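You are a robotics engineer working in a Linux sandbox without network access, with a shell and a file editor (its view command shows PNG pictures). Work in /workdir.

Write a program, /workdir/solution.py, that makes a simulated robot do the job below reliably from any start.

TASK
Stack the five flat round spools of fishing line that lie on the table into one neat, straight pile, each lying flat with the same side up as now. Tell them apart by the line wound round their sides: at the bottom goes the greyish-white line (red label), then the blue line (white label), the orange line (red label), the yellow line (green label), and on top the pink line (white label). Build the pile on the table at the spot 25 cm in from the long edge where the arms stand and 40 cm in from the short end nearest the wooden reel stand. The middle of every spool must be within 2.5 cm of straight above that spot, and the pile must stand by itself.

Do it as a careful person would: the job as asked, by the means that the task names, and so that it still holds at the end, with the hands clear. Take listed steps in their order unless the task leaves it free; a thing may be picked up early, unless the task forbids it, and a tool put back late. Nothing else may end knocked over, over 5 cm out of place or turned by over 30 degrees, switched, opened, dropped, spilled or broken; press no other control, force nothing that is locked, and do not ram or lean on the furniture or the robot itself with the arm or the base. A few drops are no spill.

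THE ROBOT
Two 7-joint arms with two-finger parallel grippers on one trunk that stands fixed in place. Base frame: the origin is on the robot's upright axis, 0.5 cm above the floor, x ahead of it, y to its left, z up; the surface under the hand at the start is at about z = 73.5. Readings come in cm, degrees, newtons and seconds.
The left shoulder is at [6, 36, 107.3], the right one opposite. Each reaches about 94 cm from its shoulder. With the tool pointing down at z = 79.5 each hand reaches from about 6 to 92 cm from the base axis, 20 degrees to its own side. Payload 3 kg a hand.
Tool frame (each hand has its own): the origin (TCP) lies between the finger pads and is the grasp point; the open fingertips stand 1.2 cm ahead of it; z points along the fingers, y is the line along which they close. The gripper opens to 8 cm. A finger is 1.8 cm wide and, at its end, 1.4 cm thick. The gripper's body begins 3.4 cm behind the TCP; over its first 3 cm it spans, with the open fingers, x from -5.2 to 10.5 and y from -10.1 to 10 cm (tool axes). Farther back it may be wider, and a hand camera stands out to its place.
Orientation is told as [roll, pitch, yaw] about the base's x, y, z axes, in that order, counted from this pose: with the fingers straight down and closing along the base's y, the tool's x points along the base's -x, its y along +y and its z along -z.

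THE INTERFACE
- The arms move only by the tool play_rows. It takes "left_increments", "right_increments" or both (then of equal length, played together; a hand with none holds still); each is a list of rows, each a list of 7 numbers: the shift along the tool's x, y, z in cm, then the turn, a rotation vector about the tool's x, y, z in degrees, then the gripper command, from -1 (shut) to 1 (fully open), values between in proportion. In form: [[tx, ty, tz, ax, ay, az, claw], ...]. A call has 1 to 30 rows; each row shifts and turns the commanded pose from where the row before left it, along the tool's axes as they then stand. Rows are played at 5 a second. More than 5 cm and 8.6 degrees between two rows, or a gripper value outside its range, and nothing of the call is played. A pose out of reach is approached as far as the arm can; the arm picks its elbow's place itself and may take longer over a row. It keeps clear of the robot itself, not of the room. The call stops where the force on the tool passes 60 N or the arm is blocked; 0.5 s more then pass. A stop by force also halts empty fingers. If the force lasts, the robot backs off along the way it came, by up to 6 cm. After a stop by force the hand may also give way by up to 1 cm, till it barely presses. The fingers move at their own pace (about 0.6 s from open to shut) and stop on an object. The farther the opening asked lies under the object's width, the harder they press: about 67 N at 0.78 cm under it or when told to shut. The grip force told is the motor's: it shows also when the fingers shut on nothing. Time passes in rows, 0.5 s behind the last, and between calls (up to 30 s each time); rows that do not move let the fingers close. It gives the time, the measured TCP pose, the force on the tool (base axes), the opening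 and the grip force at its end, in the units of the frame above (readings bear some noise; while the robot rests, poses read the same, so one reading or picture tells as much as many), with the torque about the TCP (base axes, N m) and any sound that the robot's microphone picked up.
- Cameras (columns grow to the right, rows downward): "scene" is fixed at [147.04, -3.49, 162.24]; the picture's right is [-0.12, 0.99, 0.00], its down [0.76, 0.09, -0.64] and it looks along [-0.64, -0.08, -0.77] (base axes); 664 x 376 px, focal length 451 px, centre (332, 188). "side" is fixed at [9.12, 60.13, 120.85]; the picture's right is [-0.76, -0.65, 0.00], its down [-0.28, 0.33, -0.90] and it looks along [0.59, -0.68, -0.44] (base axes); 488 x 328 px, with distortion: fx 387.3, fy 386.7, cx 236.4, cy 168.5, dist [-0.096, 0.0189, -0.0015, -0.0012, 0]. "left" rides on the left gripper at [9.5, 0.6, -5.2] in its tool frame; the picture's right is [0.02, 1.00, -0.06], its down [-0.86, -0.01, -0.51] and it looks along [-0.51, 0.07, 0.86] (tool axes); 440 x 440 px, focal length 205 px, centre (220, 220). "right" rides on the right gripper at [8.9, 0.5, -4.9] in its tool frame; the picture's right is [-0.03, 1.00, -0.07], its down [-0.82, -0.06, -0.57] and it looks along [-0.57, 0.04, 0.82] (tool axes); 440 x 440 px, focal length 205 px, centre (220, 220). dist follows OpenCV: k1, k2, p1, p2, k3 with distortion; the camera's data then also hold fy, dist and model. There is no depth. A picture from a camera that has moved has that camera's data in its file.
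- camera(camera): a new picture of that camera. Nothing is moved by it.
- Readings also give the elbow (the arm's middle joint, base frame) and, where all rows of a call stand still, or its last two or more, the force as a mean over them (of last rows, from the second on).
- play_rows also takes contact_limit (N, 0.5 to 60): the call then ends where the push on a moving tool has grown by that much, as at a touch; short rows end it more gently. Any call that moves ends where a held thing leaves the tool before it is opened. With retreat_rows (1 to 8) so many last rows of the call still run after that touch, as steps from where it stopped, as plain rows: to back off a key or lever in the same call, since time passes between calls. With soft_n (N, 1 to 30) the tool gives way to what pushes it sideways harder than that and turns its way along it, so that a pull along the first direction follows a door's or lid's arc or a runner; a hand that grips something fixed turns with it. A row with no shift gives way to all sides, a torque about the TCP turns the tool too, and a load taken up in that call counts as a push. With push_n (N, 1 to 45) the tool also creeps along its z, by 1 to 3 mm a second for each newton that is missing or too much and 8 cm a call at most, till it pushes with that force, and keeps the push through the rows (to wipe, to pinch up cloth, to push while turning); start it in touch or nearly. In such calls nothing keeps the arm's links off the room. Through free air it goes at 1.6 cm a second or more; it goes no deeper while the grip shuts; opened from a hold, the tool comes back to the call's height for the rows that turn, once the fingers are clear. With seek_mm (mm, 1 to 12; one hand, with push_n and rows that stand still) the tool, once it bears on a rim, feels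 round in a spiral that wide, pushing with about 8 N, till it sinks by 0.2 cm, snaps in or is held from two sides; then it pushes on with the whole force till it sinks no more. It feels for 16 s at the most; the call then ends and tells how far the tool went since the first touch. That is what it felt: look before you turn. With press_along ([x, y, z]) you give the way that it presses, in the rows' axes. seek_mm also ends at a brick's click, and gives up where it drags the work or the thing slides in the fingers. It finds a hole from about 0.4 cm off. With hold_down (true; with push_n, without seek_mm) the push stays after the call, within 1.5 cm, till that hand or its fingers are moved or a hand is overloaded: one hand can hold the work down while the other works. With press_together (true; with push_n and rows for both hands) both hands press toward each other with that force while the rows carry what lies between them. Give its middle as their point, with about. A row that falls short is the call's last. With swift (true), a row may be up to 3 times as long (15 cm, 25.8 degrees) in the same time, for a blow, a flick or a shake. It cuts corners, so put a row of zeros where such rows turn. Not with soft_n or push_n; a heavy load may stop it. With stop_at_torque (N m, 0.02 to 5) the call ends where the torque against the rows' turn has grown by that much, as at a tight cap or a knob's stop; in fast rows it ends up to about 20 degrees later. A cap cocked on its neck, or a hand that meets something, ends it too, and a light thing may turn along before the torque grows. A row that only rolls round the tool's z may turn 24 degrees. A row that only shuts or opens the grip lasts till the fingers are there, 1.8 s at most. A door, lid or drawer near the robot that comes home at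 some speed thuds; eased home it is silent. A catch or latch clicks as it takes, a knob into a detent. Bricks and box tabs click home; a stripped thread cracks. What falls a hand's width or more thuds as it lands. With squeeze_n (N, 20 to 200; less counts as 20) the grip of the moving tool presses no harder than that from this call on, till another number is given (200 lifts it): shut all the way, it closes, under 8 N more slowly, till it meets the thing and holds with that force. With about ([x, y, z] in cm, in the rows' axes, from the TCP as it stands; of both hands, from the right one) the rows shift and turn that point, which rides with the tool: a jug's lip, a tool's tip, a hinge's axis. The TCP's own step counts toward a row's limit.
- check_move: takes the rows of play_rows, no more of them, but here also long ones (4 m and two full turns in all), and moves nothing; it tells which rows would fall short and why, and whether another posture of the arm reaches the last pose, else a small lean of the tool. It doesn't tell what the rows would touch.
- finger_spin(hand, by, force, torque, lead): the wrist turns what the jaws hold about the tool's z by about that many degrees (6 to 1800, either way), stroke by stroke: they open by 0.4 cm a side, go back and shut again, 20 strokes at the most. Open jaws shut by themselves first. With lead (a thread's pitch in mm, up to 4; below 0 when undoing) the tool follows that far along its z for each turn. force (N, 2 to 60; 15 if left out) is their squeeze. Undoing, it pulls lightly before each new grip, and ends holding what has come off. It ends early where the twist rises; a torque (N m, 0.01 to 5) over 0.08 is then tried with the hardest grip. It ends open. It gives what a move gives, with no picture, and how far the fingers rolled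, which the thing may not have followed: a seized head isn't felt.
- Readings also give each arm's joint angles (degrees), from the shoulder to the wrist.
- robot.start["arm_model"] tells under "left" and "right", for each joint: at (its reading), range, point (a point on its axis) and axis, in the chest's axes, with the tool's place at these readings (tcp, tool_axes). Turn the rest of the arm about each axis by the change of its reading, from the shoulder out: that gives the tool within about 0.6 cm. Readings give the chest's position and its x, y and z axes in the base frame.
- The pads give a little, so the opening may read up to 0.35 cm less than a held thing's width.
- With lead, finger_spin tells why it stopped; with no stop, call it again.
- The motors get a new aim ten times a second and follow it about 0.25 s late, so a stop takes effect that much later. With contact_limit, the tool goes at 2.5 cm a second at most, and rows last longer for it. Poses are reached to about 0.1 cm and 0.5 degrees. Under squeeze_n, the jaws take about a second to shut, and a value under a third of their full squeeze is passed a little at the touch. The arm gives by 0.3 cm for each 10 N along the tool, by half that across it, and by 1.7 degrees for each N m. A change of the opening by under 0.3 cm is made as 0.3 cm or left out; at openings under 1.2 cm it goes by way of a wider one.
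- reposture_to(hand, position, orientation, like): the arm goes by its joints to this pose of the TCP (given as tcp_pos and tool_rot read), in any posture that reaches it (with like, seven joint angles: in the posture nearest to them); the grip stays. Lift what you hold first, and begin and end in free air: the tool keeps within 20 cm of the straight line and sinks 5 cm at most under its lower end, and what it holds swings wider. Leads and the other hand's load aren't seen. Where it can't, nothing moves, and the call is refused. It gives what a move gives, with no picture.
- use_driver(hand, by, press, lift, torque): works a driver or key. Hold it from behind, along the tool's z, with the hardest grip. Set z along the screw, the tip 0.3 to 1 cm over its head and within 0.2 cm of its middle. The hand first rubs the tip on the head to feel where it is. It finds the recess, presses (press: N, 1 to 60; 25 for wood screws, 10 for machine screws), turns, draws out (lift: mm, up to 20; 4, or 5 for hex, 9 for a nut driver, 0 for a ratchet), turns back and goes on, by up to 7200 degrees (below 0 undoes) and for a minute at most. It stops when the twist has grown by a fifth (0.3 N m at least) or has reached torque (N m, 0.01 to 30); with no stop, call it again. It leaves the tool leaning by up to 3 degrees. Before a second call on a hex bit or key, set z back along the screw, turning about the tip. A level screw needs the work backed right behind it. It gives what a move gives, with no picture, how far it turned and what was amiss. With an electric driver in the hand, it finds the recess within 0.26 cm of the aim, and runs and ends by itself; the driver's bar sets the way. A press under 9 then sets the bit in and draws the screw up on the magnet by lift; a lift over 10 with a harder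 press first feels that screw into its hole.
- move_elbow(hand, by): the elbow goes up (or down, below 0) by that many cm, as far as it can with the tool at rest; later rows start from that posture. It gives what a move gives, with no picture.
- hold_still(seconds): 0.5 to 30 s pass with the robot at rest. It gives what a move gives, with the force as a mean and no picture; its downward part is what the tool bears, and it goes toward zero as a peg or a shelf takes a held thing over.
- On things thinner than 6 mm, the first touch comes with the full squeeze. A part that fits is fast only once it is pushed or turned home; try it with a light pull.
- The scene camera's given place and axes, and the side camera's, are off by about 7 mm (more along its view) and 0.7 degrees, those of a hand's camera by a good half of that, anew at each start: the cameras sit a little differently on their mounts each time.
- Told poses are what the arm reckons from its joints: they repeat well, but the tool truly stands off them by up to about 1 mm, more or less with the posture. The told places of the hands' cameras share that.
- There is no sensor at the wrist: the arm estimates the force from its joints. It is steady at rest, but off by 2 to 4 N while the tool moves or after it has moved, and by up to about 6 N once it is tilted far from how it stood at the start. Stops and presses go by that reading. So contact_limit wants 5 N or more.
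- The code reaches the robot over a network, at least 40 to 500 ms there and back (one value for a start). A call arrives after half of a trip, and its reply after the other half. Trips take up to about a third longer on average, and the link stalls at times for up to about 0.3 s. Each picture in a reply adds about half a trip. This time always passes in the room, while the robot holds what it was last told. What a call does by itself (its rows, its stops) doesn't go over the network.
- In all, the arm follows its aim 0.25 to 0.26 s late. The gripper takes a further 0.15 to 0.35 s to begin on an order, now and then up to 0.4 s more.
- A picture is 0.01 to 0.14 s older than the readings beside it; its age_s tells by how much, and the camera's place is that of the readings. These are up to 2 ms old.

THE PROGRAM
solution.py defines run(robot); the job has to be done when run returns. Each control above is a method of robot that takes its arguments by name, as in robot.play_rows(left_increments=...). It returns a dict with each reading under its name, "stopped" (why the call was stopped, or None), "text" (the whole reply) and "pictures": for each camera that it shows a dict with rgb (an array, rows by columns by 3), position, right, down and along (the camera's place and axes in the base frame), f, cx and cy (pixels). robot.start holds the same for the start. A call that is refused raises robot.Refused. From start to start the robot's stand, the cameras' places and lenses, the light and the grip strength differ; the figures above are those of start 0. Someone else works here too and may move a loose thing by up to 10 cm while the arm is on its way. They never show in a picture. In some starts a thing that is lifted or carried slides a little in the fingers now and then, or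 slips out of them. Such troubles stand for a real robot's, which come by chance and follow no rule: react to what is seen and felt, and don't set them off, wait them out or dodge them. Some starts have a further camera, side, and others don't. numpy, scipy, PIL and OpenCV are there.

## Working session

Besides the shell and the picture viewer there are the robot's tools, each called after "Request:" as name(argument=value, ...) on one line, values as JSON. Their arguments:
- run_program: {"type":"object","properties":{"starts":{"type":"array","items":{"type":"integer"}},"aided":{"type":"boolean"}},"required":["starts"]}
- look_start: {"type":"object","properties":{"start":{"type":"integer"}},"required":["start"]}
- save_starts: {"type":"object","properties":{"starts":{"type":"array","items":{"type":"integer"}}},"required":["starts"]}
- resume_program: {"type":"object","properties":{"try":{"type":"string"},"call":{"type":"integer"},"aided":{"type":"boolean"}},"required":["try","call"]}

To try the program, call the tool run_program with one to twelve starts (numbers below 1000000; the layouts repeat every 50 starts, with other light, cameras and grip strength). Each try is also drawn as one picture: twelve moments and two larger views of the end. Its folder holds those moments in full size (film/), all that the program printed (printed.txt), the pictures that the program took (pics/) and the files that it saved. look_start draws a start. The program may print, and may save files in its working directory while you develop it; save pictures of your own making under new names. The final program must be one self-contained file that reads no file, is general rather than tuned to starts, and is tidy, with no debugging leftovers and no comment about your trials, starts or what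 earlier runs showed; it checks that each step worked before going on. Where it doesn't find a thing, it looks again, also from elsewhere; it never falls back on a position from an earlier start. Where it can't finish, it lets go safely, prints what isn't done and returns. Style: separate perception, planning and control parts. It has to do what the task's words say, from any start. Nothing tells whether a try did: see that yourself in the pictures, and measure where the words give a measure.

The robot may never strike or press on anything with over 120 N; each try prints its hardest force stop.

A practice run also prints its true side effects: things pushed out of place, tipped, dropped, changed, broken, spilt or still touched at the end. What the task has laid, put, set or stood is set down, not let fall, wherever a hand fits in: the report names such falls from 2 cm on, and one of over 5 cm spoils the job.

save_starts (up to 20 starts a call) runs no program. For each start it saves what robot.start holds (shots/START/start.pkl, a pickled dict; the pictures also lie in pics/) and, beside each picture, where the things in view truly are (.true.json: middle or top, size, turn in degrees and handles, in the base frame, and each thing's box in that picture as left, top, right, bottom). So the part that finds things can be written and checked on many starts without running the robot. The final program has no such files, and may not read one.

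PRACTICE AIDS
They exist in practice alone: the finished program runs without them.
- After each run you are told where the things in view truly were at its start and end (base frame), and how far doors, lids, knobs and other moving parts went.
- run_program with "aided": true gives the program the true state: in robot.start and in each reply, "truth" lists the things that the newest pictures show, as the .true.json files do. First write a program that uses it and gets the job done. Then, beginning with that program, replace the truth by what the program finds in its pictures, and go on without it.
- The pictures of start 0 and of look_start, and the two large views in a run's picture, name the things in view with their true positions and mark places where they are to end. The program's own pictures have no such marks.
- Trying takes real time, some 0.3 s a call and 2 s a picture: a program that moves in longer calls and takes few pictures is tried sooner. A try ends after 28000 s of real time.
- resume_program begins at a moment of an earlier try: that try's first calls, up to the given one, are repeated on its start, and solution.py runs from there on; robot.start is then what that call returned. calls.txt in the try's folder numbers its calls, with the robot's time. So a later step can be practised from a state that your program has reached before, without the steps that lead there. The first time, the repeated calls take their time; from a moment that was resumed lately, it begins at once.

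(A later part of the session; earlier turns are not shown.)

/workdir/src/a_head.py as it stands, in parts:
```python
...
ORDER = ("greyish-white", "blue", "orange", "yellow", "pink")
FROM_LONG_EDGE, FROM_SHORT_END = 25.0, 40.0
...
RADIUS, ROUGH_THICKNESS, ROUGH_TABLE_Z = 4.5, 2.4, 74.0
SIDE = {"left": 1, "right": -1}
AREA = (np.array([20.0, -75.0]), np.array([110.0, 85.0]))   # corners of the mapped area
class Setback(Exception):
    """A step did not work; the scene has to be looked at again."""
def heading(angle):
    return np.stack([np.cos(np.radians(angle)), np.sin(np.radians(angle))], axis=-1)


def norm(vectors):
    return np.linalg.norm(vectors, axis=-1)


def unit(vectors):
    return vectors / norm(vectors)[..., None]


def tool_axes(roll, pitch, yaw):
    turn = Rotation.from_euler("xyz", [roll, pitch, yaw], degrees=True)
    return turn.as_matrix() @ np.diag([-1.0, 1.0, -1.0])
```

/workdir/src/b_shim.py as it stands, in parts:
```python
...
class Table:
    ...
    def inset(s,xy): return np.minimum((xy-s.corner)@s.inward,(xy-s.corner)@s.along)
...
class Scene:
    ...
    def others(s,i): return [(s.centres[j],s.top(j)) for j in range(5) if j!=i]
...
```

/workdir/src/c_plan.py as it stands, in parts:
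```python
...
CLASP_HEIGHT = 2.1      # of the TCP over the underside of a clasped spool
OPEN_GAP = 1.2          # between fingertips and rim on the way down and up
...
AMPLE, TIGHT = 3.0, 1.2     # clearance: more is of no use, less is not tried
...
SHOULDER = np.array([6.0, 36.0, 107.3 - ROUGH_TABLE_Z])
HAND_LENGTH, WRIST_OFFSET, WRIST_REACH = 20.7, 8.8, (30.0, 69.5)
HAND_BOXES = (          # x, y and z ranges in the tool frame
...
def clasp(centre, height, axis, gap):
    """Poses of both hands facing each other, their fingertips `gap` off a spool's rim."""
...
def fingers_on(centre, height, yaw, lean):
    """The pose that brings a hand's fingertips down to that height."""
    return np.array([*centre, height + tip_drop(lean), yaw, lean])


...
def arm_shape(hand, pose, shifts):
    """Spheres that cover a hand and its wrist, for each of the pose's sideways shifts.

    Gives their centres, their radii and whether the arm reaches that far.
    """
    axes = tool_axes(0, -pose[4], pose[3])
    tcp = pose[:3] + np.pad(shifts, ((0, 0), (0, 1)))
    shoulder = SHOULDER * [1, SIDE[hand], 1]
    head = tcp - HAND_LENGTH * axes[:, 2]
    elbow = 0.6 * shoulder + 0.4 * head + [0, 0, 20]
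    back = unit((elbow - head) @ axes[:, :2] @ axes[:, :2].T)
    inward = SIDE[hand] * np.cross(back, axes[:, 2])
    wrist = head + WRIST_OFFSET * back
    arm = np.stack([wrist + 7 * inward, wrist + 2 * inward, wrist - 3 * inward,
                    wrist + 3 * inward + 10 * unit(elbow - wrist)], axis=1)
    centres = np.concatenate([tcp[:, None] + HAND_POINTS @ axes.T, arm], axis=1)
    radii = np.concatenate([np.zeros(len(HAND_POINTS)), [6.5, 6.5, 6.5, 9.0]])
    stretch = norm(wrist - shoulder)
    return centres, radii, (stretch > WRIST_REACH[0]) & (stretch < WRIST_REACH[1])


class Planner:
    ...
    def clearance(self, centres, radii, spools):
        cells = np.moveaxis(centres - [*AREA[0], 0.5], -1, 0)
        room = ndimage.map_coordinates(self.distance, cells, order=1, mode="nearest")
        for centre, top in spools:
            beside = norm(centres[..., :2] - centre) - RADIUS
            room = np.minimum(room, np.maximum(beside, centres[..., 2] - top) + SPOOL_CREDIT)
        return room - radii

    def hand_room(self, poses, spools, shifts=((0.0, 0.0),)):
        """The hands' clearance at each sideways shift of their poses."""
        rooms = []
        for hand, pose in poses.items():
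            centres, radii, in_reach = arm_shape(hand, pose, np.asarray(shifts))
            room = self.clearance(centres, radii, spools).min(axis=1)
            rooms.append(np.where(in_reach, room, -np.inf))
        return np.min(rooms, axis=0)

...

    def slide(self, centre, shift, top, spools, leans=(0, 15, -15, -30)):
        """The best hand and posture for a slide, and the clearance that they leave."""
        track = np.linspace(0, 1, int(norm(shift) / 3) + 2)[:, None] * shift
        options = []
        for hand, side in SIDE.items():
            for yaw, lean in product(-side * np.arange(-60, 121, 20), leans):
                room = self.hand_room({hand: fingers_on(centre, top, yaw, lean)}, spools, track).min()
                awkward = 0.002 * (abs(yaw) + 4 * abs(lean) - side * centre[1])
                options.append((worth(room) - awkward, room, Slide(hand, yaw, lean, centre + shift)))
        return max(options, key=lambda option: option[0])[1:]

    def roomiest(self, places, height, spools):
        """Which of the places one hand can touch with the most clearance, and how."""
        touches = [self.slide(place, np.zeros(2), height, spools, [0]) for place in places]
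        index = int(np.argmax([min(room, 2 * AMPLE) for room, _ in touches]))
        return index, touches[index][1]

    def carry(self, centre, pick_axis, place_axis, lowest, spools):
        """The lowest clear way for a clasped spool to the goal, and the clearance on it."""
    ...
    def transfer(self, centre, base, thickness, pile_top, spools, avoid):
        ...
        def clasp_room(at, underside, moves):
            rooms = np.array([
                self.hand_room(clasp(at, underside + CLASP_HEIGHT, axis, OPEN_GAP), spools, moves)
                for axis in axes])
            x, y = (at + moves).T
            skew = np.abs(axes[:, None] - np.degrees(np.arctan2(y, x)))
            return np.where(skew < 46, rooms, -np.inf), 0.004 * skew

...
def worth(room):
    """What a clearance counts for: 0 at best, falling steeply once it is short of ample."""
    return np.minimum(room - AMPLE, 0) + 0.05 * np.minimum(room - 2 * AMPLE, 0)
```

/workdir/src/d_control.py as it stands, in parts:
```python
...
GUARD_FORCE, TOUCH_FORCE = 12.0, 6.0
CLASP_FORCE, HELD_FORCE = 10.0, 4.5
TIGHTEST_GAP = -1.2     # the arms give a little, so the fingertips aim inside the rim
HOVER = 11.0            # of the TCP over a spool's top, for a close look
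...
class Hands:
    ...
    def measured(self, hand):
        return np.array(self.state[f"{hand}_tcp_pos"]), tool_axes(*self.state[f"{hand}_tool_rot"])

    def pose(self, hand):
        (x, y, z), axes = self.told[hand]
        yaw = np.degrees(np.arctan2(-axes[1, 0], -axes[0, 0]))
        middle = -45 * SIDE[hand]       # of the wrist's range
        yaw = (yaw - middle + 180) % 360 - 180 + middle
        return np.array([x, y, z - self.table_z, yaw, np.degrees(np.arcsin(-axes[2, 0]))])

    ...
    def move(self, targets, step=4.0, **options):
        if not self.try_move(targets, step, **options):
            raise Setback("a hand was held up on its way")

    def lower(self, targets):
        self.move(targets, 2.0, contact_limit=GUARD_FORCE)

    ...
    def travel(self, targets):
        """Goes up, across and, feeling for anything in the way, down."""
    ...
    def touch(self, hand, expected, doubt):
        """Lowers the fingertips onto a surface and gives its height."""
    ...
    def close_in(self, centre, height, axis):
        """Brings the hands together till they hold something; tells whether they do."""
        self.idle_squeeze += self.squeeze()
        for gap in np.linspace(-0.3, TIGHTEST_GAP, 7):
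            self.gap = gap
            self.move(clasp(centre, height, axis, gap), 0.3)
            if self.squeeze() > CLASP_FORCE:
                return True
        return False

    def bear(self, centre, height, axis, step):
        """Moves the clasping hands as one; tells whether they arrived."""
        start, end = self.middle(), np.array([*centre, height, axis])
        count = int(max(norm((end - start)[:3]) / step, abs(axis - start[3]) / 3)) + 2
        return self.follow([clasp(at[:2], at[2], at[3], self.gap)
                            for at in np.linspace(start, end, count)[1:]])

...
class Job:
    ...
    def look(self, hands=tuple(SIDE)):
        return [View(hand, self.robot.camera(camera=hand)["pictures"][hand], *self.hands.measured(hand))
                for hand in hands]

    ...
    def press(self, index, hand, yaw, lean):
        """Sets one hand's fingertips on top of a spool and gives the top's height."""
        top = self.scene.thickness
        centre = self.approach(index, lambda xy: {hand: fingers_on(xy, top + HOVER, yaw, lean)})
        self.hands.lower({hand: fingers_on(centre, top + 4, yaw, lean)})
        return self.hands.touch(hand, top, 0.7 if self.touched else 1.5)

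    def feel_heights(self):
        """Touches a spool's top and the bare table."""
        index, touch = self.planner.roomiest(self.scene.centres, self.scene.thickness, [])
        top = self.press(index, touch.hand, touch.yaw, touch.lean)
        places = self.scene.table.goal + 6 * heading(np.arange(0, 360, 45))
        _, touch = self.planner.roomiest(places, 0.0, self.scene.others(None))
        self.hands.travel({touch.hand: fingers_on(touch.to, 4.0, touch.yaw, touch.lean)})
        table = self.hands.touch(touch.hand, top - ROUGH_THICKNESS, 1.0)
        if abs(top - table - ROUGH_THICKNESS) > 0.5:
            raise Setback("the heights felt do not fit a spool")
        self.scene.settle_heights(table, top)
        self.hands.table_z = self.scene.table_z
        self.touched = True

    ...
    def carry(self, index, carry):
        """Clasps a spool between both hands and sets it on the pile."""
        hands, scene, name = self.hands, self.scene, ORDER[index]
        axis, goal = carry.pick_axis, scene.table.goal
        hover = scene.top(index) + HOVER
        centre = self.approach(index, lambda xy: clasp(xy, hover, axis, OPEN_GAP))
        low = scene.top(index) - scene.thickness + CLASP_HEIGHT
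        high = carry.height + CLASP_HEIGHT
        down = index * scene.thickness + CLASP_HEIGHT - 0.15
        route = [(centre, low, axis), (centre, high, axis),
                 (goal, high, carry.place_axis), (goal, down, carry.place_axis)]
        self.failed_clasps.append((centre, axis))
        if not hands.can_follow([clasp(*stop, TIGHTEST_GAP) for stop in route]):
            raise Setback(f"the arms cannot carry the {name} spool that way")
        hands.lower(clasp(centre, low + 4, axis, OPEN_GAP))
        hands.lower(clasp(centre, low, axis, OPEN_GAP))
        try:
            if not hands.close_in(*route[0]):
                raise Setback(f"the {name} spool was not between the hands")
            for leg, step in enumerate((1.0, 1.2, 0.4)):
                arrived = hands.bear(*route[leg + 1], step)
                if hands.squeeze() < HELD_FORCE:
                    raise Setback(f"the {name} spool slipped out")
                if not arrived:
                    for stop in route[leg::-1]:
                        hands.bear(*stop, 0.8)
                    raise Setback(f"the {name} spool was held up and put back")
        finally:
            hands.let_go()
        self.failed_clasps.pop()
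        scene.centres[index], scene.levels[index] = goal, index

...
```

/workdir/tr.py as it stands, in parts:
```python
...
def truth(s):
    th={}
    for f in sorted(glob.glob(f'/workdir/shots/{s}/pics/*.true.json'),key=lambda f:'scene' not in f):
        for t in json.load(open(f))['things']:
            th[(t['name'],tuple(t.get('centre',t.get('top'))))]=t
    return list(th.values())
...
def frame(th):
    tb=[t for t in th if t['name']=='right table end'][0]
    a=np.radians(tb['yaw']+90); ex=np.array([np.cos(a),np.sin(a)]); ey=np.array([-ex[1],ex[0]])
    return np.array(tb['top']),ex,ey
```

Request:
run_program(starts=[0], aided=true)

```text
start 0: the program ran to its end; ended at 135 s after 332 calls; force stops 0; side effects: none; picture: runs/019_start0/film.png
truly, at the start (base frame, cm): mono line spool middle [62.6, 11.9, 74.7], turned -97.0 degrees; right table end top [82.6, -7.9, 73.5], turned -93.0 degrees; mono line spool middle [64.8, 24.5, 74.7], turned -87.0 degrees; mono line spool middle [76.8, 14.9, 74.7], turned -99.0 degrees; braid line spool middle [57.2, -22.8, 74.7], turned -105.0 degrees; mono line spool middle [71.3, -22.5, 74.7], turned -109.0 degrees; tackle box latch middle [79.1, -27.5, 76.6], turned to -0.0 degrees (shut 0.0, open 80.0); small sinker middle [83.1, -20.0, 74.6], turned 0.0 degrees; lid middle [94.0, 19.4, 88.1], turned -51.0 degrees; big sinker middle [83.0, -7.3, 74.4], turned -95.0 degrees; big sinker middle [82.2, -3.3, 74.4], turned -89.0 degrees; small sinker middle [86.7, -20.3, 74.6], turned -7.0 degrees; tackle box lid middle [88.0, -28.4, 77.8], turned to -0.0 degrees (shut 0.0, open 115.0); fishing float middle [82.1, -37.7, 75.4], turned -96.0 degrees; penetrating oil can middle [94.0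, 19.4, 81.2], turned -51.0 degrees; take-up spool middle [78.4, 49.6, 81.9], turned -23.0 degrees
truly, at the end (base frame, cm): mono line spool middle [62.6, 11.9, 74.7], turned -97.0 degrees; right table end top [82.6, -7.9, 73.5], turned -93.0 degrees; mono line spool middle [64.8, 24.5, 74.7], turned -87.0 degrees; mono line spool middle [76.8, 14.9, 74.7], turned -99.0 degrees; braid line spool middle [57.2, -22.8, 74.7], turned -105.0 degrees; mono line spool middle [71.3, -22.5, 74.7], turned -109.0 degrees
truly, parts that move: tackle box latch turns from 0 (shut) to 80 (open) degrees: -0 at the start, -0 to -0 on the way, -0 at the end; tackle box lid turns from 0 (shut) to 115 (open) degrees: -0 at the start, -0 to -0 on the way, -0 at the end; motor shaft turns from 0 (shut) to 360 (open) degrees: -0 at the start, -0 to -0 on the way, -0 at the end; line guide slides from -50 (shut) to 36 (open) mm: 0 at the start, 0 to 0 on the way, 0 at the end; spool axle turns from 0 (shut) to 360 (open) degrees: 0 at the start, 0 to 0 on the way, 0 at the end
```

```bash
cd /workdir && cat runs/019_start0/log.txt
```

```text
-36 555177571  rr111s5s1  rrrrrrrrr  rrrrrrrrr  
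-28 055551555  555555155  rrss57517  rrrrrrr1s  
-20 555551555  515557255  555557771  rrr554775  
-10 744545275  744755775  7ss757777  772777432  
  0 755555747  775555747  757557774  457577777  
 10 577555555  777555557  775755577  774777777  
 20 755555555  755755555  557755555  577755rrr  
 28 755555557  575577555  75775ssrr  ssrrrrrrr  
 36 755575555  ss55sssrr  rrrrrrrrr  rrrrrrrrr  
```

```bash
cd /workdir && python3 - <<'E'
p='/workdir/src/c_plan.py'
s=open(p).read()
s=s.replace("HAND_LENGTH, WRIST_OFFSET, WRIST_REACH = 20.7, 8.8, (30.0, 69.5)","HAND_LENGTH, WRIST_OFFSET = 20.7, 8.8\nFOLDED, STRETCHED = 28.0, 70.5      # shoulder to wrist; folded arms crowd each other")
s=s.replace("Gives their centres, their radii and whether the arm reaches that far.","Gives their centres, their radii and the wrist's distance from the shoulder.")
s=s.replace('''    stretch = norm(wrist - shoulder)
    return centres, radii, (stretch > WRIST_REACH[0]) & (stretch < WRIST_REACH[1])
''','''    return centres, radii, norm(wrist - shoulder)
''')
s=s.replace('''        """The hands' clearance at each sideways shift of their poses."""''','''        """The hands' clearance, also from the ends of their reach, at each shift of their poses."""''')
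s=s.replace('''            centres, radii, in_reach = arm_shape(hand, pose, np.asarray(shifts))
            room = self.clearance(centres, radii, spools).min(axis=1)
            rooms.append(np.where(in_reach, room, -np.inf))
''','''            centres, radii, stretch = arm_shape(hand, pose, np.asarray(shifts))
            rooms += [self.clearance(centres, radii, spools).min(axis=1), 1.2 * (STRETCHED - stretch)]
            if len(poses) == 2:
                rooms.append((stretch - FOLDED) / 4)
''')
s=s.replace('''    def roomiest(self, places, height, spools):
        """Which of the places one hand can touch with the most clearance, and how."""
        touches = [self.slide(place, np.zeros(2), height, spools, [0]) for place in places]
        index = int(np.argmax([min(room, 2 * AMPLE) for room, _ in touches]))
        return index, touches[index][1]
''','''    def touches(self, spools):
        """A spool and a bare place beside it that one upright hand can touch alike."""
        options = []
        for (index, (centre, top)), hand, yaw in product(enumerate(spools), SIDE, (-60, 0, 60)):
            shifts = (RADIUS + 7) * heading(np.arange(0, 360, 20))
            bare = self.hand_room({hand: fingers_on(centre, 0, yaw, 0)}, spools, shifts)
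            above = self.hand_room({hand: fingers_on(centre, top, yaw, 0)}, [])
            room = np.minimum(np.minimum(bare, above), self.table.inset(centre + shifts) - 8)
            options.append((worth(room.max()) - 0.001 * abs(yaw),
                            index, hand, yaw, centre + shifts[room.argmax()]))
        return max(options, key=lambda option: option[0])[1:]
''')
s=s.replace("def slide(self, centre, shift, top, spools, leans=(0, 15, -15, -30)):","def slide(self, centre, shift, top, spools):").replace("121, 20), leans):","121, 20), (0, 15, -15, -30)):")
open(p,'w').write(s)
p='/workdir/src/d_control.py'
s=open(p).read()
a=s.index("        index, touch = self.planner.roomiest"); b=s.index("        if abs(top - table")
s=s[:a]+'''        index, hand, yaw, bare = self.planner.touches(self.scene.others(None))
        top = self.press(index, hand, yaw, 0)
        self.hands.travel({hand: fingers_on(bare, 4.0, yaw, 0)})
        table = self.hands.touch(hand, top - ROUGH_THICKNESS, 1.0)
'''+s[b:]
s=s.replace("CLASP_FORCE, HELD_FORCE = 10.0, 4.5","CLASP_FORCE, HELD_FORCE = 13.0, 4.0").replace("TIGHTEST_GAP = -1.2 ","TIGHTEST_GAP = -1.5 ")
s=s.replace("self.move(clasp(centre, height, axis, gap), 0.3)","self.move(clasp(centre, height, axis, gap), 0.21)")
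s=s.replace("np.linspace(-0.3, TIGHTEST_GAP, 7)","np.linspace(-0.5, TIGHTEST_GAP, 6)")
s=s.replace('''    def lower(self, targets):
        self.move(targets, 2.0, contact_limit=GUARD_FORCE)''','''    def lower(self, targets, step=2.0):
        self.move(targets, step, contact_limit=GUARD_FORCE)''')
s=s.replace("hands.lower(clasp(centre, low + 4, axis, OPEN_GAP))\n        hands.lower(clasp(centre, low, axis, OPEN_GAP))","hands.lower(clasp(centre, low + 2.5, axis, OPEN_GAP))\n        hands.lower(clasp(centre, low, axis, OPEN_GAP), 0.2)")
s=s.replace("down = index * scene.thickness + CLASP_HEIGHT - 0.15","down = index * scene.thickness + CLASP_HEIGHT")
s=s.replace("(goal, down, carry.place_axis)]","(goal, down + 0.7, carry.place_axis)]")
s=s.replace('''held up and put back")
''','''held up and put back")
            hands.bear(goal, down - 0.4, carry.place_axis, 0.1, contact_limit=TOUCH_FORCE)
''')
s=s.replace("def bear(self, centre, height, axis, step):","def bear(self, centre, height, axis, step, **options):").replace("for at in np.linspace(start, end, count)[1:]])","for at in np.linspace(start, end, count)[1:]], **options)")
open(p,'w').write(s)
E
cat > data.py <<'E'
import pickle,glob,numpy as np,cv2,tr
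def load(path):
    d=pickle.load(open(path+'/rec.pkl','rb'))
    for r in d['rec']:
        if 'png' in r['pic']: r['pic']['rgb']=cv2.imdecode(r['pic']['png'],1)
    return d
def spools(th): return np.array([t['centre'] for t in th if 'line spool' in t['name'] and min(t['size'])<3])
RUNS=sorted(glob.glob('/workdir/runs/012_*')+glob.glob('/workdir/runs/016_*'),key=lambda p:int(p.split('start')[1]))
E
python3 - <<'E'
from data import *
from PIL import Image
d=load('runs/016_start9'); ims=[r['pic']['rgb'][:320] for r in d['rec'][:12]]
Image.fromarray(np.vstack([np.hstack(ims[i:i+4]) for i in range(0,12,4)])).save('/tmp/a.png')
E
```

```text
(no output)
```

View /tmp/a.png

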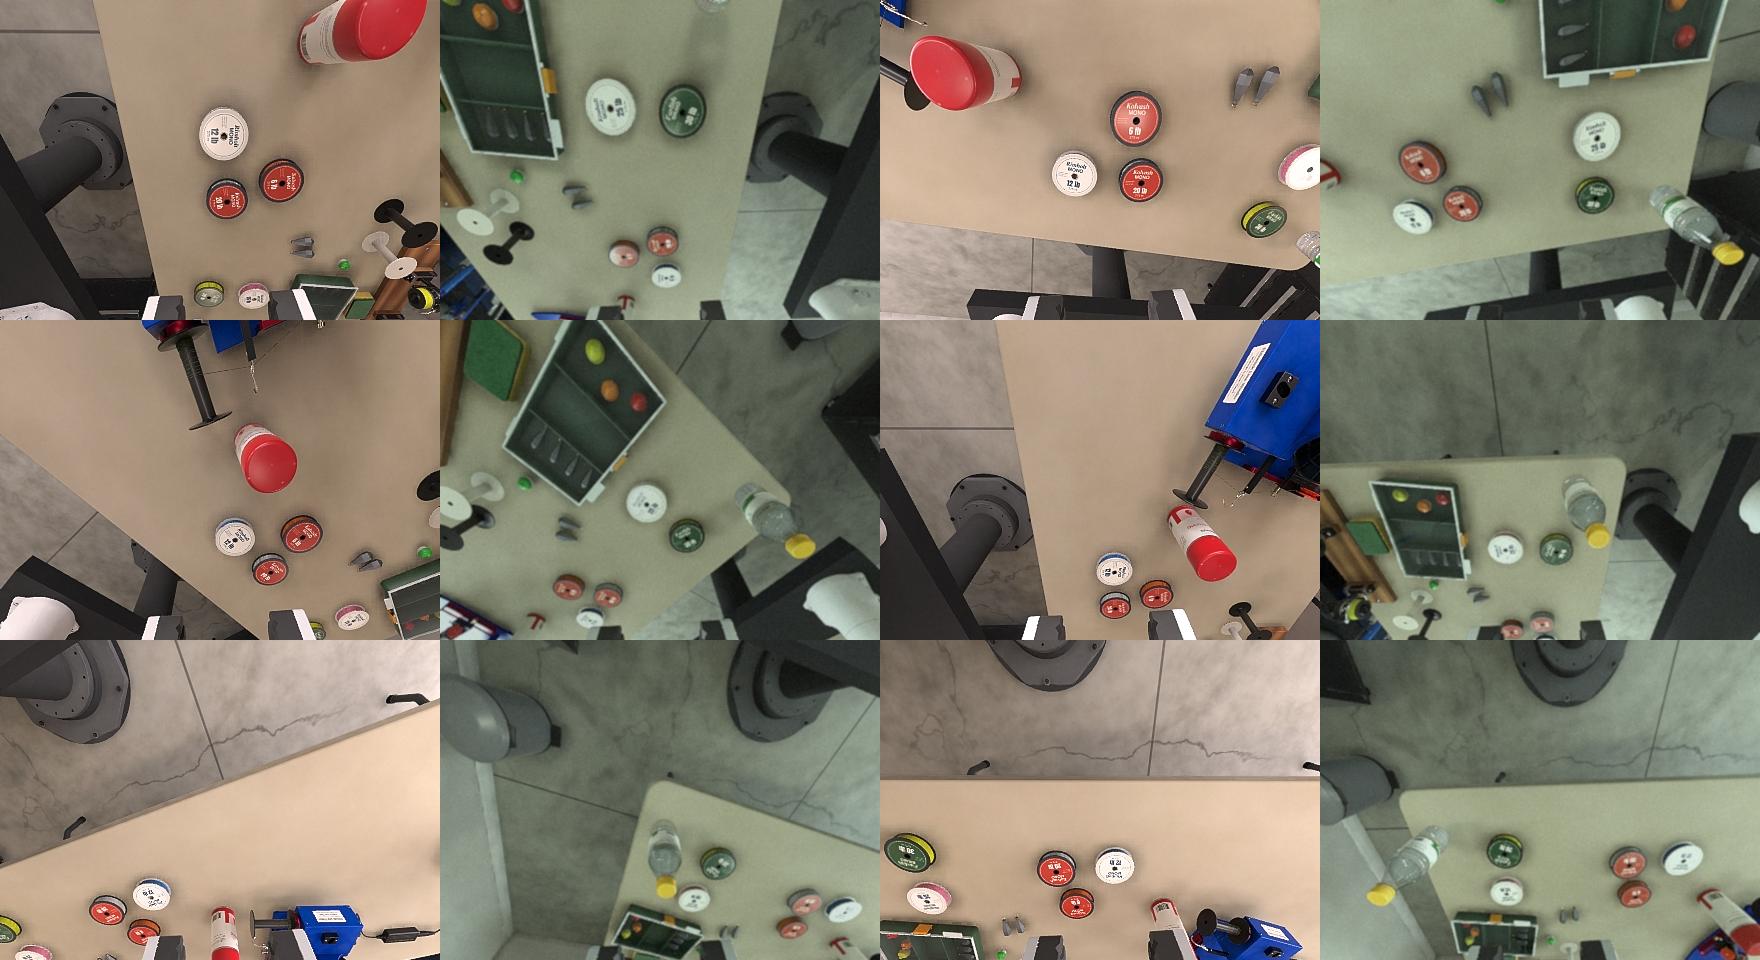

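```bash
cd /workdir && cat > src/b_see.py <<'E'
# ---------------------------------------------------------------- perception

PIXEL = 0.2             # of the pictures that are laid flat on the spools' tops
HOLE_RADIUS, LABEL_RADIUS, LINE_RADIUS = 0.6, 3.8, 4.0
FINGER_ANGLE = 49.0     # beyond this angle from the tool's axis a camera sees its own hand


def grid(low, high, step):
    return np.stack(np.meshgrid(*map(np.arange, low, high, (step, step)), indexing="ij"), axis=-1)


def lifted(xy, z):
    return np.insert(xy, 2, z, axis=-1)


class View:
    """A picture from a hand's camera, with its geometry."""

    def __init__(self, hand, picture, hand_axes):
        self.hand, self.hand_axes = hand, hand_axes
        self.rgb = np.asarray(picture["rgb"], np.float32)
        self.focal, self.middle = picture["f"], np.array([picture["cx"], picture["cy"]]) - 0.5
        self.told = (np.array(picture["position"]),
                     np.column_stack([picture[name] for name in ("right", "down", "along")]))
        self.position, self.axes = self.told

    def correct(self, mount):
        """Allows for the camera's shift and turn on its bracket, given in the tool frame."""
        self.position = self.told[0] + self.hand_axes @ mount[:3]
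        turn = Rotation.from_rotvec(self.hand_axes @ mount[3:], degrees=True)
        self.axes = turn.as_matrix() @ self.told[1]

    def project(self, points):
        ahead = (points - self.position) @ self.axes
        return self.middle + self.focal * ahead[..., :2] / np.maximum(ahead[..., 2:], 1e-2)

    def cast(self, pixels, z):
        """Where the rays of these pixels reach the height z."""
        rays = lifted((pixels - self.middle) / self.focal, 1.0) @ self.axes.T
        return self.position[:2] + rays[..., :2] * (z - self.position[2]) / rays[..., 2:]

    def sample(self, points, image=None):
        """The picture's values at a 2-D array of points, and which points are in view."""
        pixels = self.project(points).astype(np.float32)
        inside = (np.abs(pixels - self.middle) < self.middle - 1).all(axis=-1)
        sine, cosine = heading(90 - FINGER_ANGLE)
        clear = (points - self.position) @ (self.hand_axes @ [cosine, 0, sine]) > 0
        values = cv2.remap(self.rgb if image is None else image, pixels, None, cv2.INTER_LINEAR,
                           borderMode=cv2.BORDER_REPLICATE)
        return values, inside & clear


def ring_mean(image, inner, outer, pattern=np.ones_like):
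    """The mean over a ring round each pixel, weighted by a pattern of twice the angle."""
    span = (np.ceil(outer / PIXEL) + 1) * PIXEL
    offsets = grid([-span] * 2, [span + PIXEL / 2] * 2, PIXEL)
    ring = np.clip(np.minimum(norm(offsets) - inner, outer - norm(offsets)) / PIXEL + 0.5, 0, 1)
    kernel = ring * pattern(2 * np.arctan2(offsets[..., 1], offsets[..., 0])) / ring.sum()
    return cv2.filter2D(np.float32(image), -1, kernel)


def find_discs(view, z, low, high):
    """Spool tops at the height z, each a round rim about a dark hole, as (centres, scores)."""
    cells = grid(low, high, PIXEL)
    flat, seen = view.sample(lifted(cells, z))
    smooth = cv2.GaussianBlur(flat, (0, 0), 1.0)
    du, dv = (np.gradient(smooth, PIXEL, axis=axis) for axis in (0, 1))
    strength = (du ** 2 + dv ** 2).sum(axis=-1) + 0.04
    rim = (LABEL_RADIUS - 0.3, RADIUS + 0.1)
    roundness = (ring_mean(seen * (du ** 2 - dv ** 2).sum(axis=-1) / strength, *rim, np.cos)
                 + ring_mean(seen * (2 * du * dv).sum(axis=-1) / strength, *rim, np.sin))
    light = np.log(flat.max(axis=-1) + 0.05)
    hole = ring_mean(light, HOLE_RADIUS + 0.1, HOLE_RADIUS + 0.5) - ring_mean(light, -1, HOLE_RADIUS)
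    score = seen * np.maximum(roundness, 0) * np.sqrt(np.maximum(hole, 0))
    peaks = (score == ndimage.maximum_filter(score, int(RADIUS / PIXEL))) & (roundness > 0.2) & (hole > 0.05)
    return cells[peaks], np.c_[roundness[peaks], hole[peaks]]


E
cat > pt.py <<'E'
from data import *
exec(''.join(open(f'/workdir/src/{f}.py').read() for f in ('a_head','b_see','c_plan','d_control')))
np.set_printoptions(precision=2,suppress=True,linewidth=200)
from PIL import Image
def mkview(r): return View(r['hand'],r['pic'],tool_axes(*r['state'][r['hand']+'_tool_rot']))
def table(d):
    o,ex,ey=tr.frame(d['truth']); return o[2],o[:2]-15*ex+2*ey,ex,ey
E
python3 - <<'E'
from pt import *
tiles=[];T=[];F=[]
for p in RUNS:
    d=load(p); zt=table(d)[0]; V=[mkview(r) for r in d['rec']]
    for h in SIDE:
        c=[]
        for v in V[:12]:
            if v.hand==h:
                a,m=v.sample(lifted(grid([50,-30],[75,45],1.),zt)); c.append(a[m])
        w=np.median(np.concatenate(c),0)
        for v in V:
            if v.hand==h: v.rgb/=w
    n=0
    for r,v in zip(d['rec'],V):
        sp=spools(r['truth']).reshape(-1,3); allsp=sp
        sp=sp[[i for i,c in enumerate(sp) if (norm(sp[:,:2]-c[:2])<2).sum()==1 and c[2]<zt+2]]
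        c,s=find_discs(v,zt+2.4,*AREA); used=np.zeros(len(c),bool)
        for q in sp:
            vis=v.sample(lifted(q[:2]+4.5*heading(np.arange(0,360,30)),zt+2.4)[None])[1].mean()
            e=norm(c-q[:2]); k=e.argmin() if len(c) else None
            ang=np.degrees(np.arctan2(norm(v.position[:2]-q[:2]),v.position[2]-zt-2.4)); dist=norm(v.position-q)
            if k is not None and e[k]<2.5: used[k]=True; T.append([vis,ang,dist,e[k],*s[k]])
            else: T.append([vis,ang,dist,9,0,0])
            if r['tag'][:5] in('carry','slide') and dist<30 and p[-2:] in('t9','13','24') and n<10 and vis==1:
                n+=1; tiles.append(np.clip(v.sample(lifted(grid(q[:2]-7,q[:2]+6.99,0.08),zt+2.4))[0]*150,0,255).astype(np.uint8))
        F+=[[*s[k],r['tag']=='survey',*c[k]] for k in range(len(c)) if not used[k] and r['tag']=='survey']
T=np.array(T);F=np.array(F)
for nm,m in [('near',(T[:,0]==1)&(T[:,2]<30)),('far<45deg',(T[:,0]==1)&(T[:,2]>30)&(T[:,1]<45)),('far>45',(T[:,0]==1)&(T[:,2]>30)&(T[:,1]>45))]:
    print(nm,m.sum(),'missed',(T[m,3]==9).sum(),*[np.percentile(T[m&(T[:,3]<9),k],[0,2,10,50,90,100]) for k in(3,4,5)])
print('false',len(F),[(t,int((F[:,0]>t).sum()),int(((F[:,0]>t)&(F[:,1]>.15)).sum())) for t in(.2,.3,.4,.5,.6)])
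tiles=tiles[:len(tiles)//10*10]
Image.fromarray(np.vstack([np.hstack(tiles[i:i+10]) for i in range(0,len(tiles),10)])).save('/tmp/a.png')
E
```

```text
near 227 missed 0 [0.   0.1  0.2  0.41 0.76 1.7 ] [0.43 0.5  0.6  0.74 0.85 0.9 ] [0.57 0.67 0.78 1.23 1.76 2.06]
far<45deg 808 missed 1 [0.   0.1  0.14 0.4  0.73 1.72] [0.51 0.58 0.63 0.75 0.86 0.9 ] [0.25 0.45 0.58 0.96 1.34 1.78]
far>45 263 missed 0 [0.   0.1  0.22 0.51 1.16 2.12] [0.48 0.56 0.62 0.73 0.82 0.9 ] [0.26 0.35 0.41 0.73 1.11 1.53]
false 819 [(0.2, 819, 464), (0.3, 196, 116), (0.4, 49, 40), (0.5, 28, 27), (0.6, 23, 23)]
```

View /tmp/a.png

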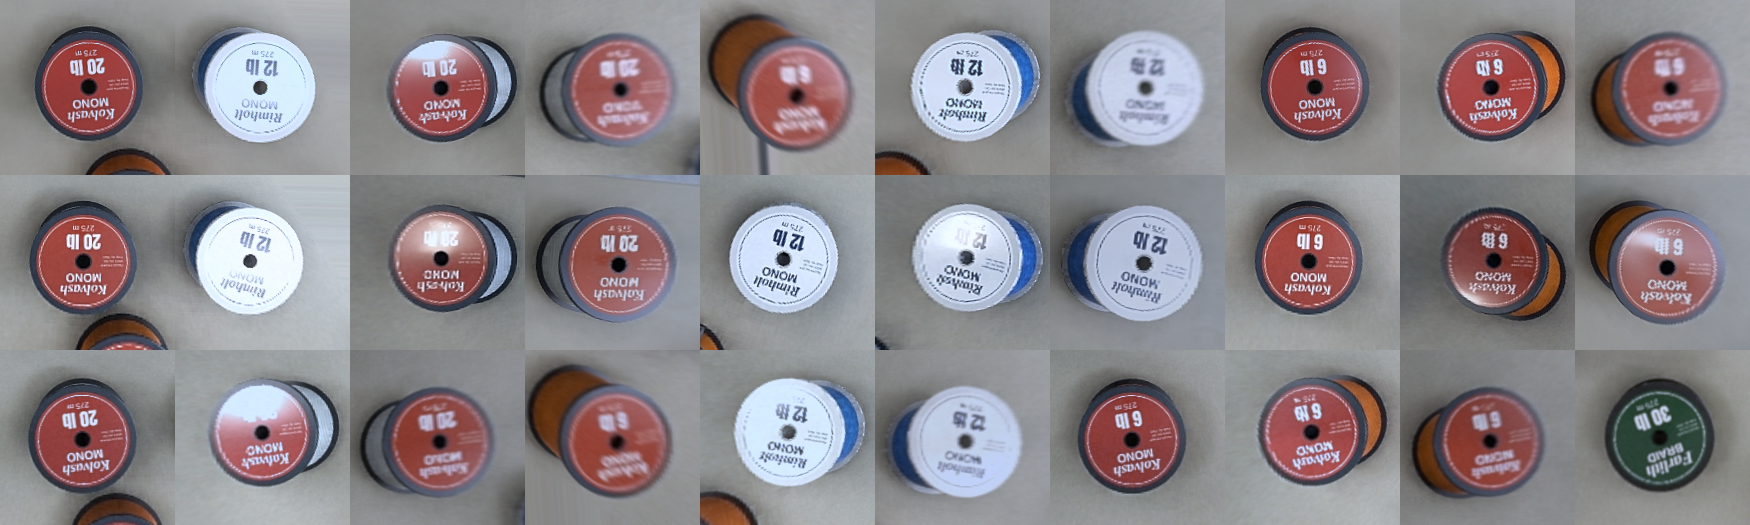

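```bash
cd /workdir
python3 - <<'E'
p='/workdir/src/b_see.py'
s=open(p).read()
s=s.replace('''    peaks = (score == ndimage.maximum_filter(score, int(RADIUS / PIXEL))) & (roundness > 0.2) & (hole > 0.05)
    return cells[peaks], np.c_[roundness[peaks], hole[peaks]]
''','''    peaks = score == ndimage.maximum_filter(score, int(2 * RADIUS / PIXEL))
    return cells[peaks & seen & (roundness > 0.35) & (hole > 0.15)]
''').replace('"""Spool tops at the height z, each a round rim about a dark hole, as (centres, scores)."""','"""The centres of spool tops at the height z: each a round rim about a dark hole."""')
s=s.replace('''FINGER_ANGLE = 49.0 ''','''TABLE_COLOUR = np.array([1.1, 1.0, 0.82])
GREY, RED, GREEN = (1.0, 1.0, 1.0), (1.0, 0.32, 0.28), (0.55, 1.0, 0.6)
LINE_COLOURS = unit(np.array([GREY, (0.25, 0.55, 1.0), (1.0, 0.5, 0.2), (1.0, 1.0, 0.25), (1.0, 0.55, 0.72)]))
LABEL_COLOURS = unit(np.array([RED, GREY, RED, GREEN, GREY]))
FINGER_ANGLE = 49.0 ''')
s+='''def find_spools(views, z, window, spread, least):
    """Discs on which at least so many views agree, the best seen first.

    Each is a list of sightings (view, centre).
    """
    sightings = [(view, centre) for view in views for centre in find_discs(view, z, *window)]
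    groups = []
    while sightings:
        centres = np.array([centre for _, centre in sightings])
        near = norm(centres[:, None] - centres) < spread
        members = near[near.sum(axis=1).argmax()]
        if members.sum() < least:
            break
        groups.append([sighting for sighting, member in zip(sightings, members) if member])
        apart = norm(centres - centre_of(groups[-1])) > 1.5 * RADIUS
        sightings = [sighting for sighting, keep in zip(sightings, apart) if keep]
    return groups


def centre_of(sightings):
    return np.median([centre for _, centre in sightings], axis=0)


def mismatch(sightings, z):
    """How unlike each spool of ORDER a disc is, by its line and by its label."""
    lines, widths, labels = [], [], []
    for view, centre in sightings:
        away = view.position - [*centre, z]
        ring = centre + np.array([1.8, 2.4, 3.0])[:, None, None] * heading(np.arange(0, 360, 10))
        colours, seen = view.sample(lifted(ring, z))
        labels.append(np.median(colours[seen], axis=0))
        # The top flange hides the upper part of the line.
        band = ROUGH_THICKNESS - 0.5 - (RADIUS - LINE_RADIUS) * away[2] / (norm(away[:2]) + 0.1)
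        width = band * view.focal * norm(away[:2]) / norm(away) ** 2
        arc = centre + LINE_RADIUS * heading(bearing(away) + np.arange(-40, 41, 5))
        colours, seen = view.sample(lifted(arc, z - ROUGH_THICKNESS + 0.25 + band / 2)[None])
        if width > 2 and seen.all():
            lines.append(np.median(colours[0], axis=0))
            widths.append(width ** 2)
    least_glare = sorted(labels, key=sum)[len(labels) // 4]
    cost = 0.5 * norm(LABEL_COLOURS - unit(least_glare + 0.01))
    if lines:
        cost += norm(LINE_COLOURS - unit(np.average(lines, axis=0, weights=widths) + 0.01))
    return cost


def calibrate(groups, z):
    """The cameras' mount errors and the tops' height that make all sightings agree."""
    sightings = [(index, view, view.project(lifted(centre, z)))
                 for index, group in enumerate(groups) for view, centre in group]

    def unpack(values):
        return dict(zip(SIDE, values[:12].reshape(2, 6))), values[12], values[13:].reshape(-1, 2)

    def errors(values):
        mounts, top, centres = unpack(values)
        misses = []
        for index, view, pixel in sightings:
            view.correct(mounts[view.hand])
            misses.extend(view.project(np.append(centres[index], top)) - pixel)
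        return np.concatenate([np.divide(misses, 0.6), values[:12] / 0.3])

    guess = np.concatenate([np.zeros(12), [z], *map(centre_of, groups)])
    return unpack(least_squares(errors, guess, loss="soft_l1", f_scale=2.0, max_nfev=15).x)[:2]


def table_colour(views, z):
    """The table's colour as one camera shows it."""
    samples = [view.sample(lifted(grid((48, -30), (75, 45), 1.0), z)) for view in views]
    return np.median(np.concatenate([colours[seen] for colours, seen in samples]), axis=0)


def table_mask(view):
    """1 where a picture shows bare table: its tint, in light or shade, and no edges."""
    colour = np.log(cv2.GaussianBlur(view.rgb, (0, 0), 1.2) / TABLE_COLOUR + 0.02)
    light = colour.mean(axis=-1)
    plain = np.hypot(*np.gradient(light)) < 0.04
    return np.float32((norm(colour - light[..., None]) < 0.08) & (light > -0.7) & (light < 0.45) & plain)


class Table:
    """The table's corner at the arms' long edge and the short end within their reach."""

    def __init__(self, views, z):
        step = 0.25
        cells = grid(*AREA, step)
        samples = [view.sample(lifted(cells, z), table_mask(view)) for view in views]
        looks = sum(seen for _, seen in samples)
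        bare = sum(mask * seen for mask, seen in samples) > 0.4 * looks
        slope = np.stack(np.gradient(ndimage.gaussian_filter(np.float32(bare), 1.5), step), axis=-1)
        edge = (norm(slope) > 0.05) & ndimage.binary_erosion(looks > 0, iterations=6)
        points, slope = cells[edge], slope[edge] * step ** 2

        def border(inward, among=slice(None)):
            """Length and offset of the longest straight border with the table on its inward side."""
            counts, bins = np.histogram(points[among] @ inward, np.arange(-120, 120, 0.1),
                                        weights=slope[among] @ inward)
            lengths = ndimage.gaussian_filter1d(counts, 4) * 14
            return lengths.max(), bins[lengths.argmax()] + 0.05

        angle = max(np.arange(-25, 25, 0.1), key=lambda angle: border(heading(angle))[0])
        self.inward = heading(angle)
        long_length, long_offset = border(self.inward)
        front = points @ self.inward - long_offset < 45
        self.along = max(heading(angle + np.array([90, -90])), key=lambda way: border(way, front)[0])
        short_length, short_offset = border(self.along, front)
        self.lengths = long_length, short_length
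        if long_length < 40 or short_length < 15:
            raise Setback("the table's edges were not found")
        self.corner = long_offset * self.inward + short_offset * self.along
        self.goal = self.corner + FROM_LONG_EDGE * self.inward + FROM_SHORT_END * self.along

    def inset(self, xy):
        return np.minimum((xy - self.corner) @ self.inward, (xy - self.corner) @ self.along)


def map_heights(views, z, table, spool_centres):
    """An upper bound on the height of other things, for each square cm of AREA.

    Space is empty wherever some camera sees bare table through it.
    """
    cells = grid(*AREA, 1.0)
    masks = [table_mask(view) for view in views]
    heights = np.zeros(cells.shape[:2])
    for level in np.arange(0.5, 26):
        empty = np.zeros(heights.shape, bool)
        for view, mask in zip(views, masks):
            bare, seen = view.sample(lifted(cells, z + level), mask)
            empty |= seen & (bare > 0.9)
        heights[~empty] = level + 0.5
    heights[table.inset(cells) < 1] = 0
    heights[norm(cells[:, :, None] - spool_centres).min(axis=-1) < RADIUS + 1] = 0
    return heights


class Scene:
    """What is known of the table, the spools and the other things, from a first set of views."""

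    def __init__(self, views):
        self.gains = {hand: TABLE_COLOUR / table_colour([v for v in views if v.hand == hand], ROUGH_TABLE_Z)
                      for hand in SIDE}
        self.mounts = {hand: np.zeros(6) for hand in SIDE}
        self.thickness = ROUGH_THICKNESS
        self.prepare(views)
        groups = find_spools(views, ROUGH_TABLE_Z + self.thickness, AREA, 2.5, 3)[:len(ORDER)]
        if len(groups) < 3:
            raise Setback("the spools were not found")
        self.mounts, top = calibrate(groups, ROUGH_TABLE_Z + self.thickness)
        self.table_z = top - self.thickness
        self.prepare(views)
        self.table = Table(views, self.table_z)
        self.centres = np.zeros((len(ORDER), 2))
        self.levels = np.zeros(len(ORDER), int)
        if not self.update(views):
            raise Setback("not every spool was found")
        self.heights = map_heights(views, self.table_z, self.table, self.centres)

    def prepare(self, views):
        for view in views:
            view.correct(self.mounts[view.hand])
            view.rgb = np.float32(view.raw * self.gains[view.hand])

    def settle_heights(self, table, top):
        """Takes the heights that were felt in place of those that were seen."""
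        for mount in self.mounts.values():
            mount[2] -= top - self.thickness
        self.table_z += table
        self.thickness = top - table

    def top(self, index):
        return (self.levels[index] + 1) * self.thickness

    def others(self, index):
        return [(self.centres[i], self.top(i)) for i in range(len(ORDER)) if i != index]

    def stacked(self):
        """How many spools, from the bottom up, are in their places."""
        placed = (self.levels == np.arange(len(ORDER))) & (norm(self.centres - self.table.goal) < 0.9)
        return int(np.cumprod(placed).sum())

    def spool_near(self, views, centre, level):
        """The sightings of a spool that lies flat at that level over that point, or None."""
        z = self.table_z + (level + 1) * self.thickness
        groups = find_spools(views, z, (centre - 11, centre + 11), 1.2, min(len(views), 2))
        return next((group for group in groups if norm(centre_of(group) - centre) < RADIUS), None)

    def update(self, views):
        """Finds the pile's top and the loose spools; tells whether all are accounted for."""
        self.prepare(views)
        piled, pile_top = 0, None
        for level in range(self.levels.max(), 0, -1):
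            pile_top = self.spool_near(views, self.table.goal, level)
            if pile_top:
                piled = level + 1
                break
        z = self.table_z + self.thickness
        groups = [group for group in find_spools(views, z, AREA, 1.2, 2)
                  if self.table.inset(centre_of(group)) > 0
                  and not (piled and norm(centre_of(group) - self.table.goal) < 1.8 * RADIUS)]
        if len(groups) < len(ORDER) - piled:
            return False
        if piled < len(ORDER):
            found = np.array([centre_of(group) for group in groups])
            cost = np.array([mismatch(group, z) + 0.3 / len(group) for group in groups]).T
            cost += 0.03 * np.minimum(norm(self.centres[:, None] - found), 12)
            self.centres[piled:] = found[linear_sum_assignment(cost[piled:])[1]]
            self.levels[piled:] = 0
        if piled:
            self.centres[piled - 1] = centre_of(pile_top)
        return True

    def close_look(self, index, views):
        """Measures a spool from nearby, makes sure of its colours and gives how far off it was."""
        self.prepare(views)
        group = self.spool_near(views, self.centres[index], self.levels[index])
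        if not group:
            return np.inf
        moved = norm(centre_of(group) - self.centres[index])
        self.centres[index] = centre_of(group)
        cost = mismatch(group, self.table_z + self.top(index))
        other = int(cost.argmin())
        if len(group) > 1 and other > index and cost[other] < cost[index] - 0.15:
            self.centres[[index, other]] = self.centres[[other, index]]
            return np.inf
        return moved


'''
s=s.replace('self.rgb = np.asarray(picture["rgb"], np.float32)','self.raw = self.rgb = np.asarray(picture["rgb"], np.float32)')
a=s.index('    def cast('); b=s.index('    def sample(')
s=s[:a]+s[b:]
open(p,'w').write(s)
p='/workdir/src/a_head.py'
s=open(p).read()
s=s.replace('''def norm(''','''def bearing(vectors):
    return np.degrees(np.arctan2(vectors[..., 1], vectors[..., 0]))


def norm(''')
open(p,'w').write(s)
p='/workdir/src/d_control.py'
s=open(p).read()
s=s.replace("*self.hands.measured(hand))","self.hands.measured(hand)[1])").replace("yaw = np.degrees(np.arctan2(-axes[1, 0], -axes[0, 0]))","yaw = bearing(-axes[:, 0])")
open(p,'w').write(s)
p='/workdir/src/c_plan.py'
s=open(p).read()
s=s.replace('''            x, y = (at + moves).T
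            skew = np.abs(axes[:, None] - np.degrees(np.arctan2(y, x)))
''','''            skew = np.abs(axes[:, None] - bearing(at + moves))
''')
open(p,'w').write(s)
E
cat > t_scene.py <<'E'
from pt import *
import time,sys
runs=[p for a in sys.argv[1:] for p in sorted(glob.glob('/workdir/runs/'+a))] or RUNS
tiles=[]
for p in runs:
    d=load(p); s=int(p.split('start')[1]); t0=time.time()
    if not d['truth']: d['truth']=tr.truth(s%50)
    zt,goal,ex,ey=table(d); V=[mkview(r) for r in d['rec'][:12]]
    try: sc=Scene(V)
    except Setback as e: print(p,e); continue
    sp=spools(d['truth'])
    print(s,'z %.2f'%(sc.table_z-zt),'goal',np.array([ex,ey])@(sc.table.goal-goal),'ang %.1f'%(bearing(sc.table.inward)-bearing(ex)),np.round(getattr(sc.table,'lengths',0)),'spools',norm(sc.centres-sp[:,:2]) if len(sp)==5 else '', '%.0fs'%(time.time()-t0))
    im=cv2.applyColorMap(np.uint8(np.clip(sc.heights/26*255,0,255)),cv2.COLORMAP_TURBO)[...,::-1].copy(); im[sc.heights==0]=255; im[sc.table.inset(grid(*AREA,1.))<0]=200
    im=cv2.resize(im,None,fx=3,fy=3,interpolation=cv2.INTER_NEAREST); px=lambda c:tuple(int(v) for v in ((np.array(c[:2])-AREA[0]+.5)*3)[::-1])
    for c in sc.centres: cv2.circle(im,px(c),13,(0,0,0),1)
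    cv2.circle(im,px(goal),3,(0,160,0),-1)
    for t in d['truth']+[t for r in d['rec'][:12] for t in r['truth'] or []]:
        if 'bottle' in t['name'] or 'oil can' in t['name']: cv2.circle(im,px(t['centre']),10,(255,0,255),1); cv2.putText(im,t['name'][-6],px(np.array(t['centre'])+[0,5,0]),0,0.4,(255,0,255))
    cv2.putText(im,str(s),(5,20),0,0.6,(0,0,0)); tiles.append(im)
while len(tiles)%3: tiles.append(tiles[0]*0)
Image.fromarray(np.vstack([np.hstack(tiles[i:i+3]) for i in range(0,len(tiles),3)])).save('/tmp/a.png')
E
python3 t_scene.py
```

```text
0 z -0.31 goal [0.75 1.1 ] ang -0.1 [121.  41.] spools [0.1  0.1  0.1  0.   0.14] 3s
3 z -0.58 goal [0.72 1.2 ] ang 0.3 [121.  43.] spools [0.   0.14 0.1  0.14 0.1 ] 3s
8 z -0.47 goal [0.82 1.27] ang -0.2 [108.  40.] spools [0.14 0.1  0.1  0.14 0.1 ] 3s
/workdir/runs/016_start9 not every spool was found
12 z 0.24 goal [0.76 1.3 ] ang 0.1 [101.  34.] spools [0.1  0.1  0.   0.   0.14] 3s
13 z -0.18 goal [0.62 1.04] ang -0.4 [124.  40.] spools [0.1 0.1 0.  0.  0. ] 3s
16 z -0.56 goal [0.74 1.06] ang 0.1 [115.  40.] spools [0.   0.14 0.2  0.1  0.1 ] 3s
21 z -0.21 goal [0.75 1.2 ] ang -0.3 [116.  38.] spools [0.   0.14 0.1  0.2  0.1 ] 3s
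24 z -0.31 goal [0.88 1.27] ang -0.2 [112.  40.] spools [0.14 0.14 0.22 0.14 0.1 ] 3s
27 z 0.51 goal [0.82 1.29] ang 0.2 [123.  32.] spools [0.22 0.14 0.2  0.1  0.1 ] 3s
39 z 0.38 goal [0.8  1.38] ang 0.5 [123.  42.] spools [0.   0.14 0.1  0.14 0.3 ] 3s
46 z 0.24 goal [0.64 0.98] ang 0.6 [102.  36.] spools [0.   0.14 0.14 0.14 0.1 ] 3s
```

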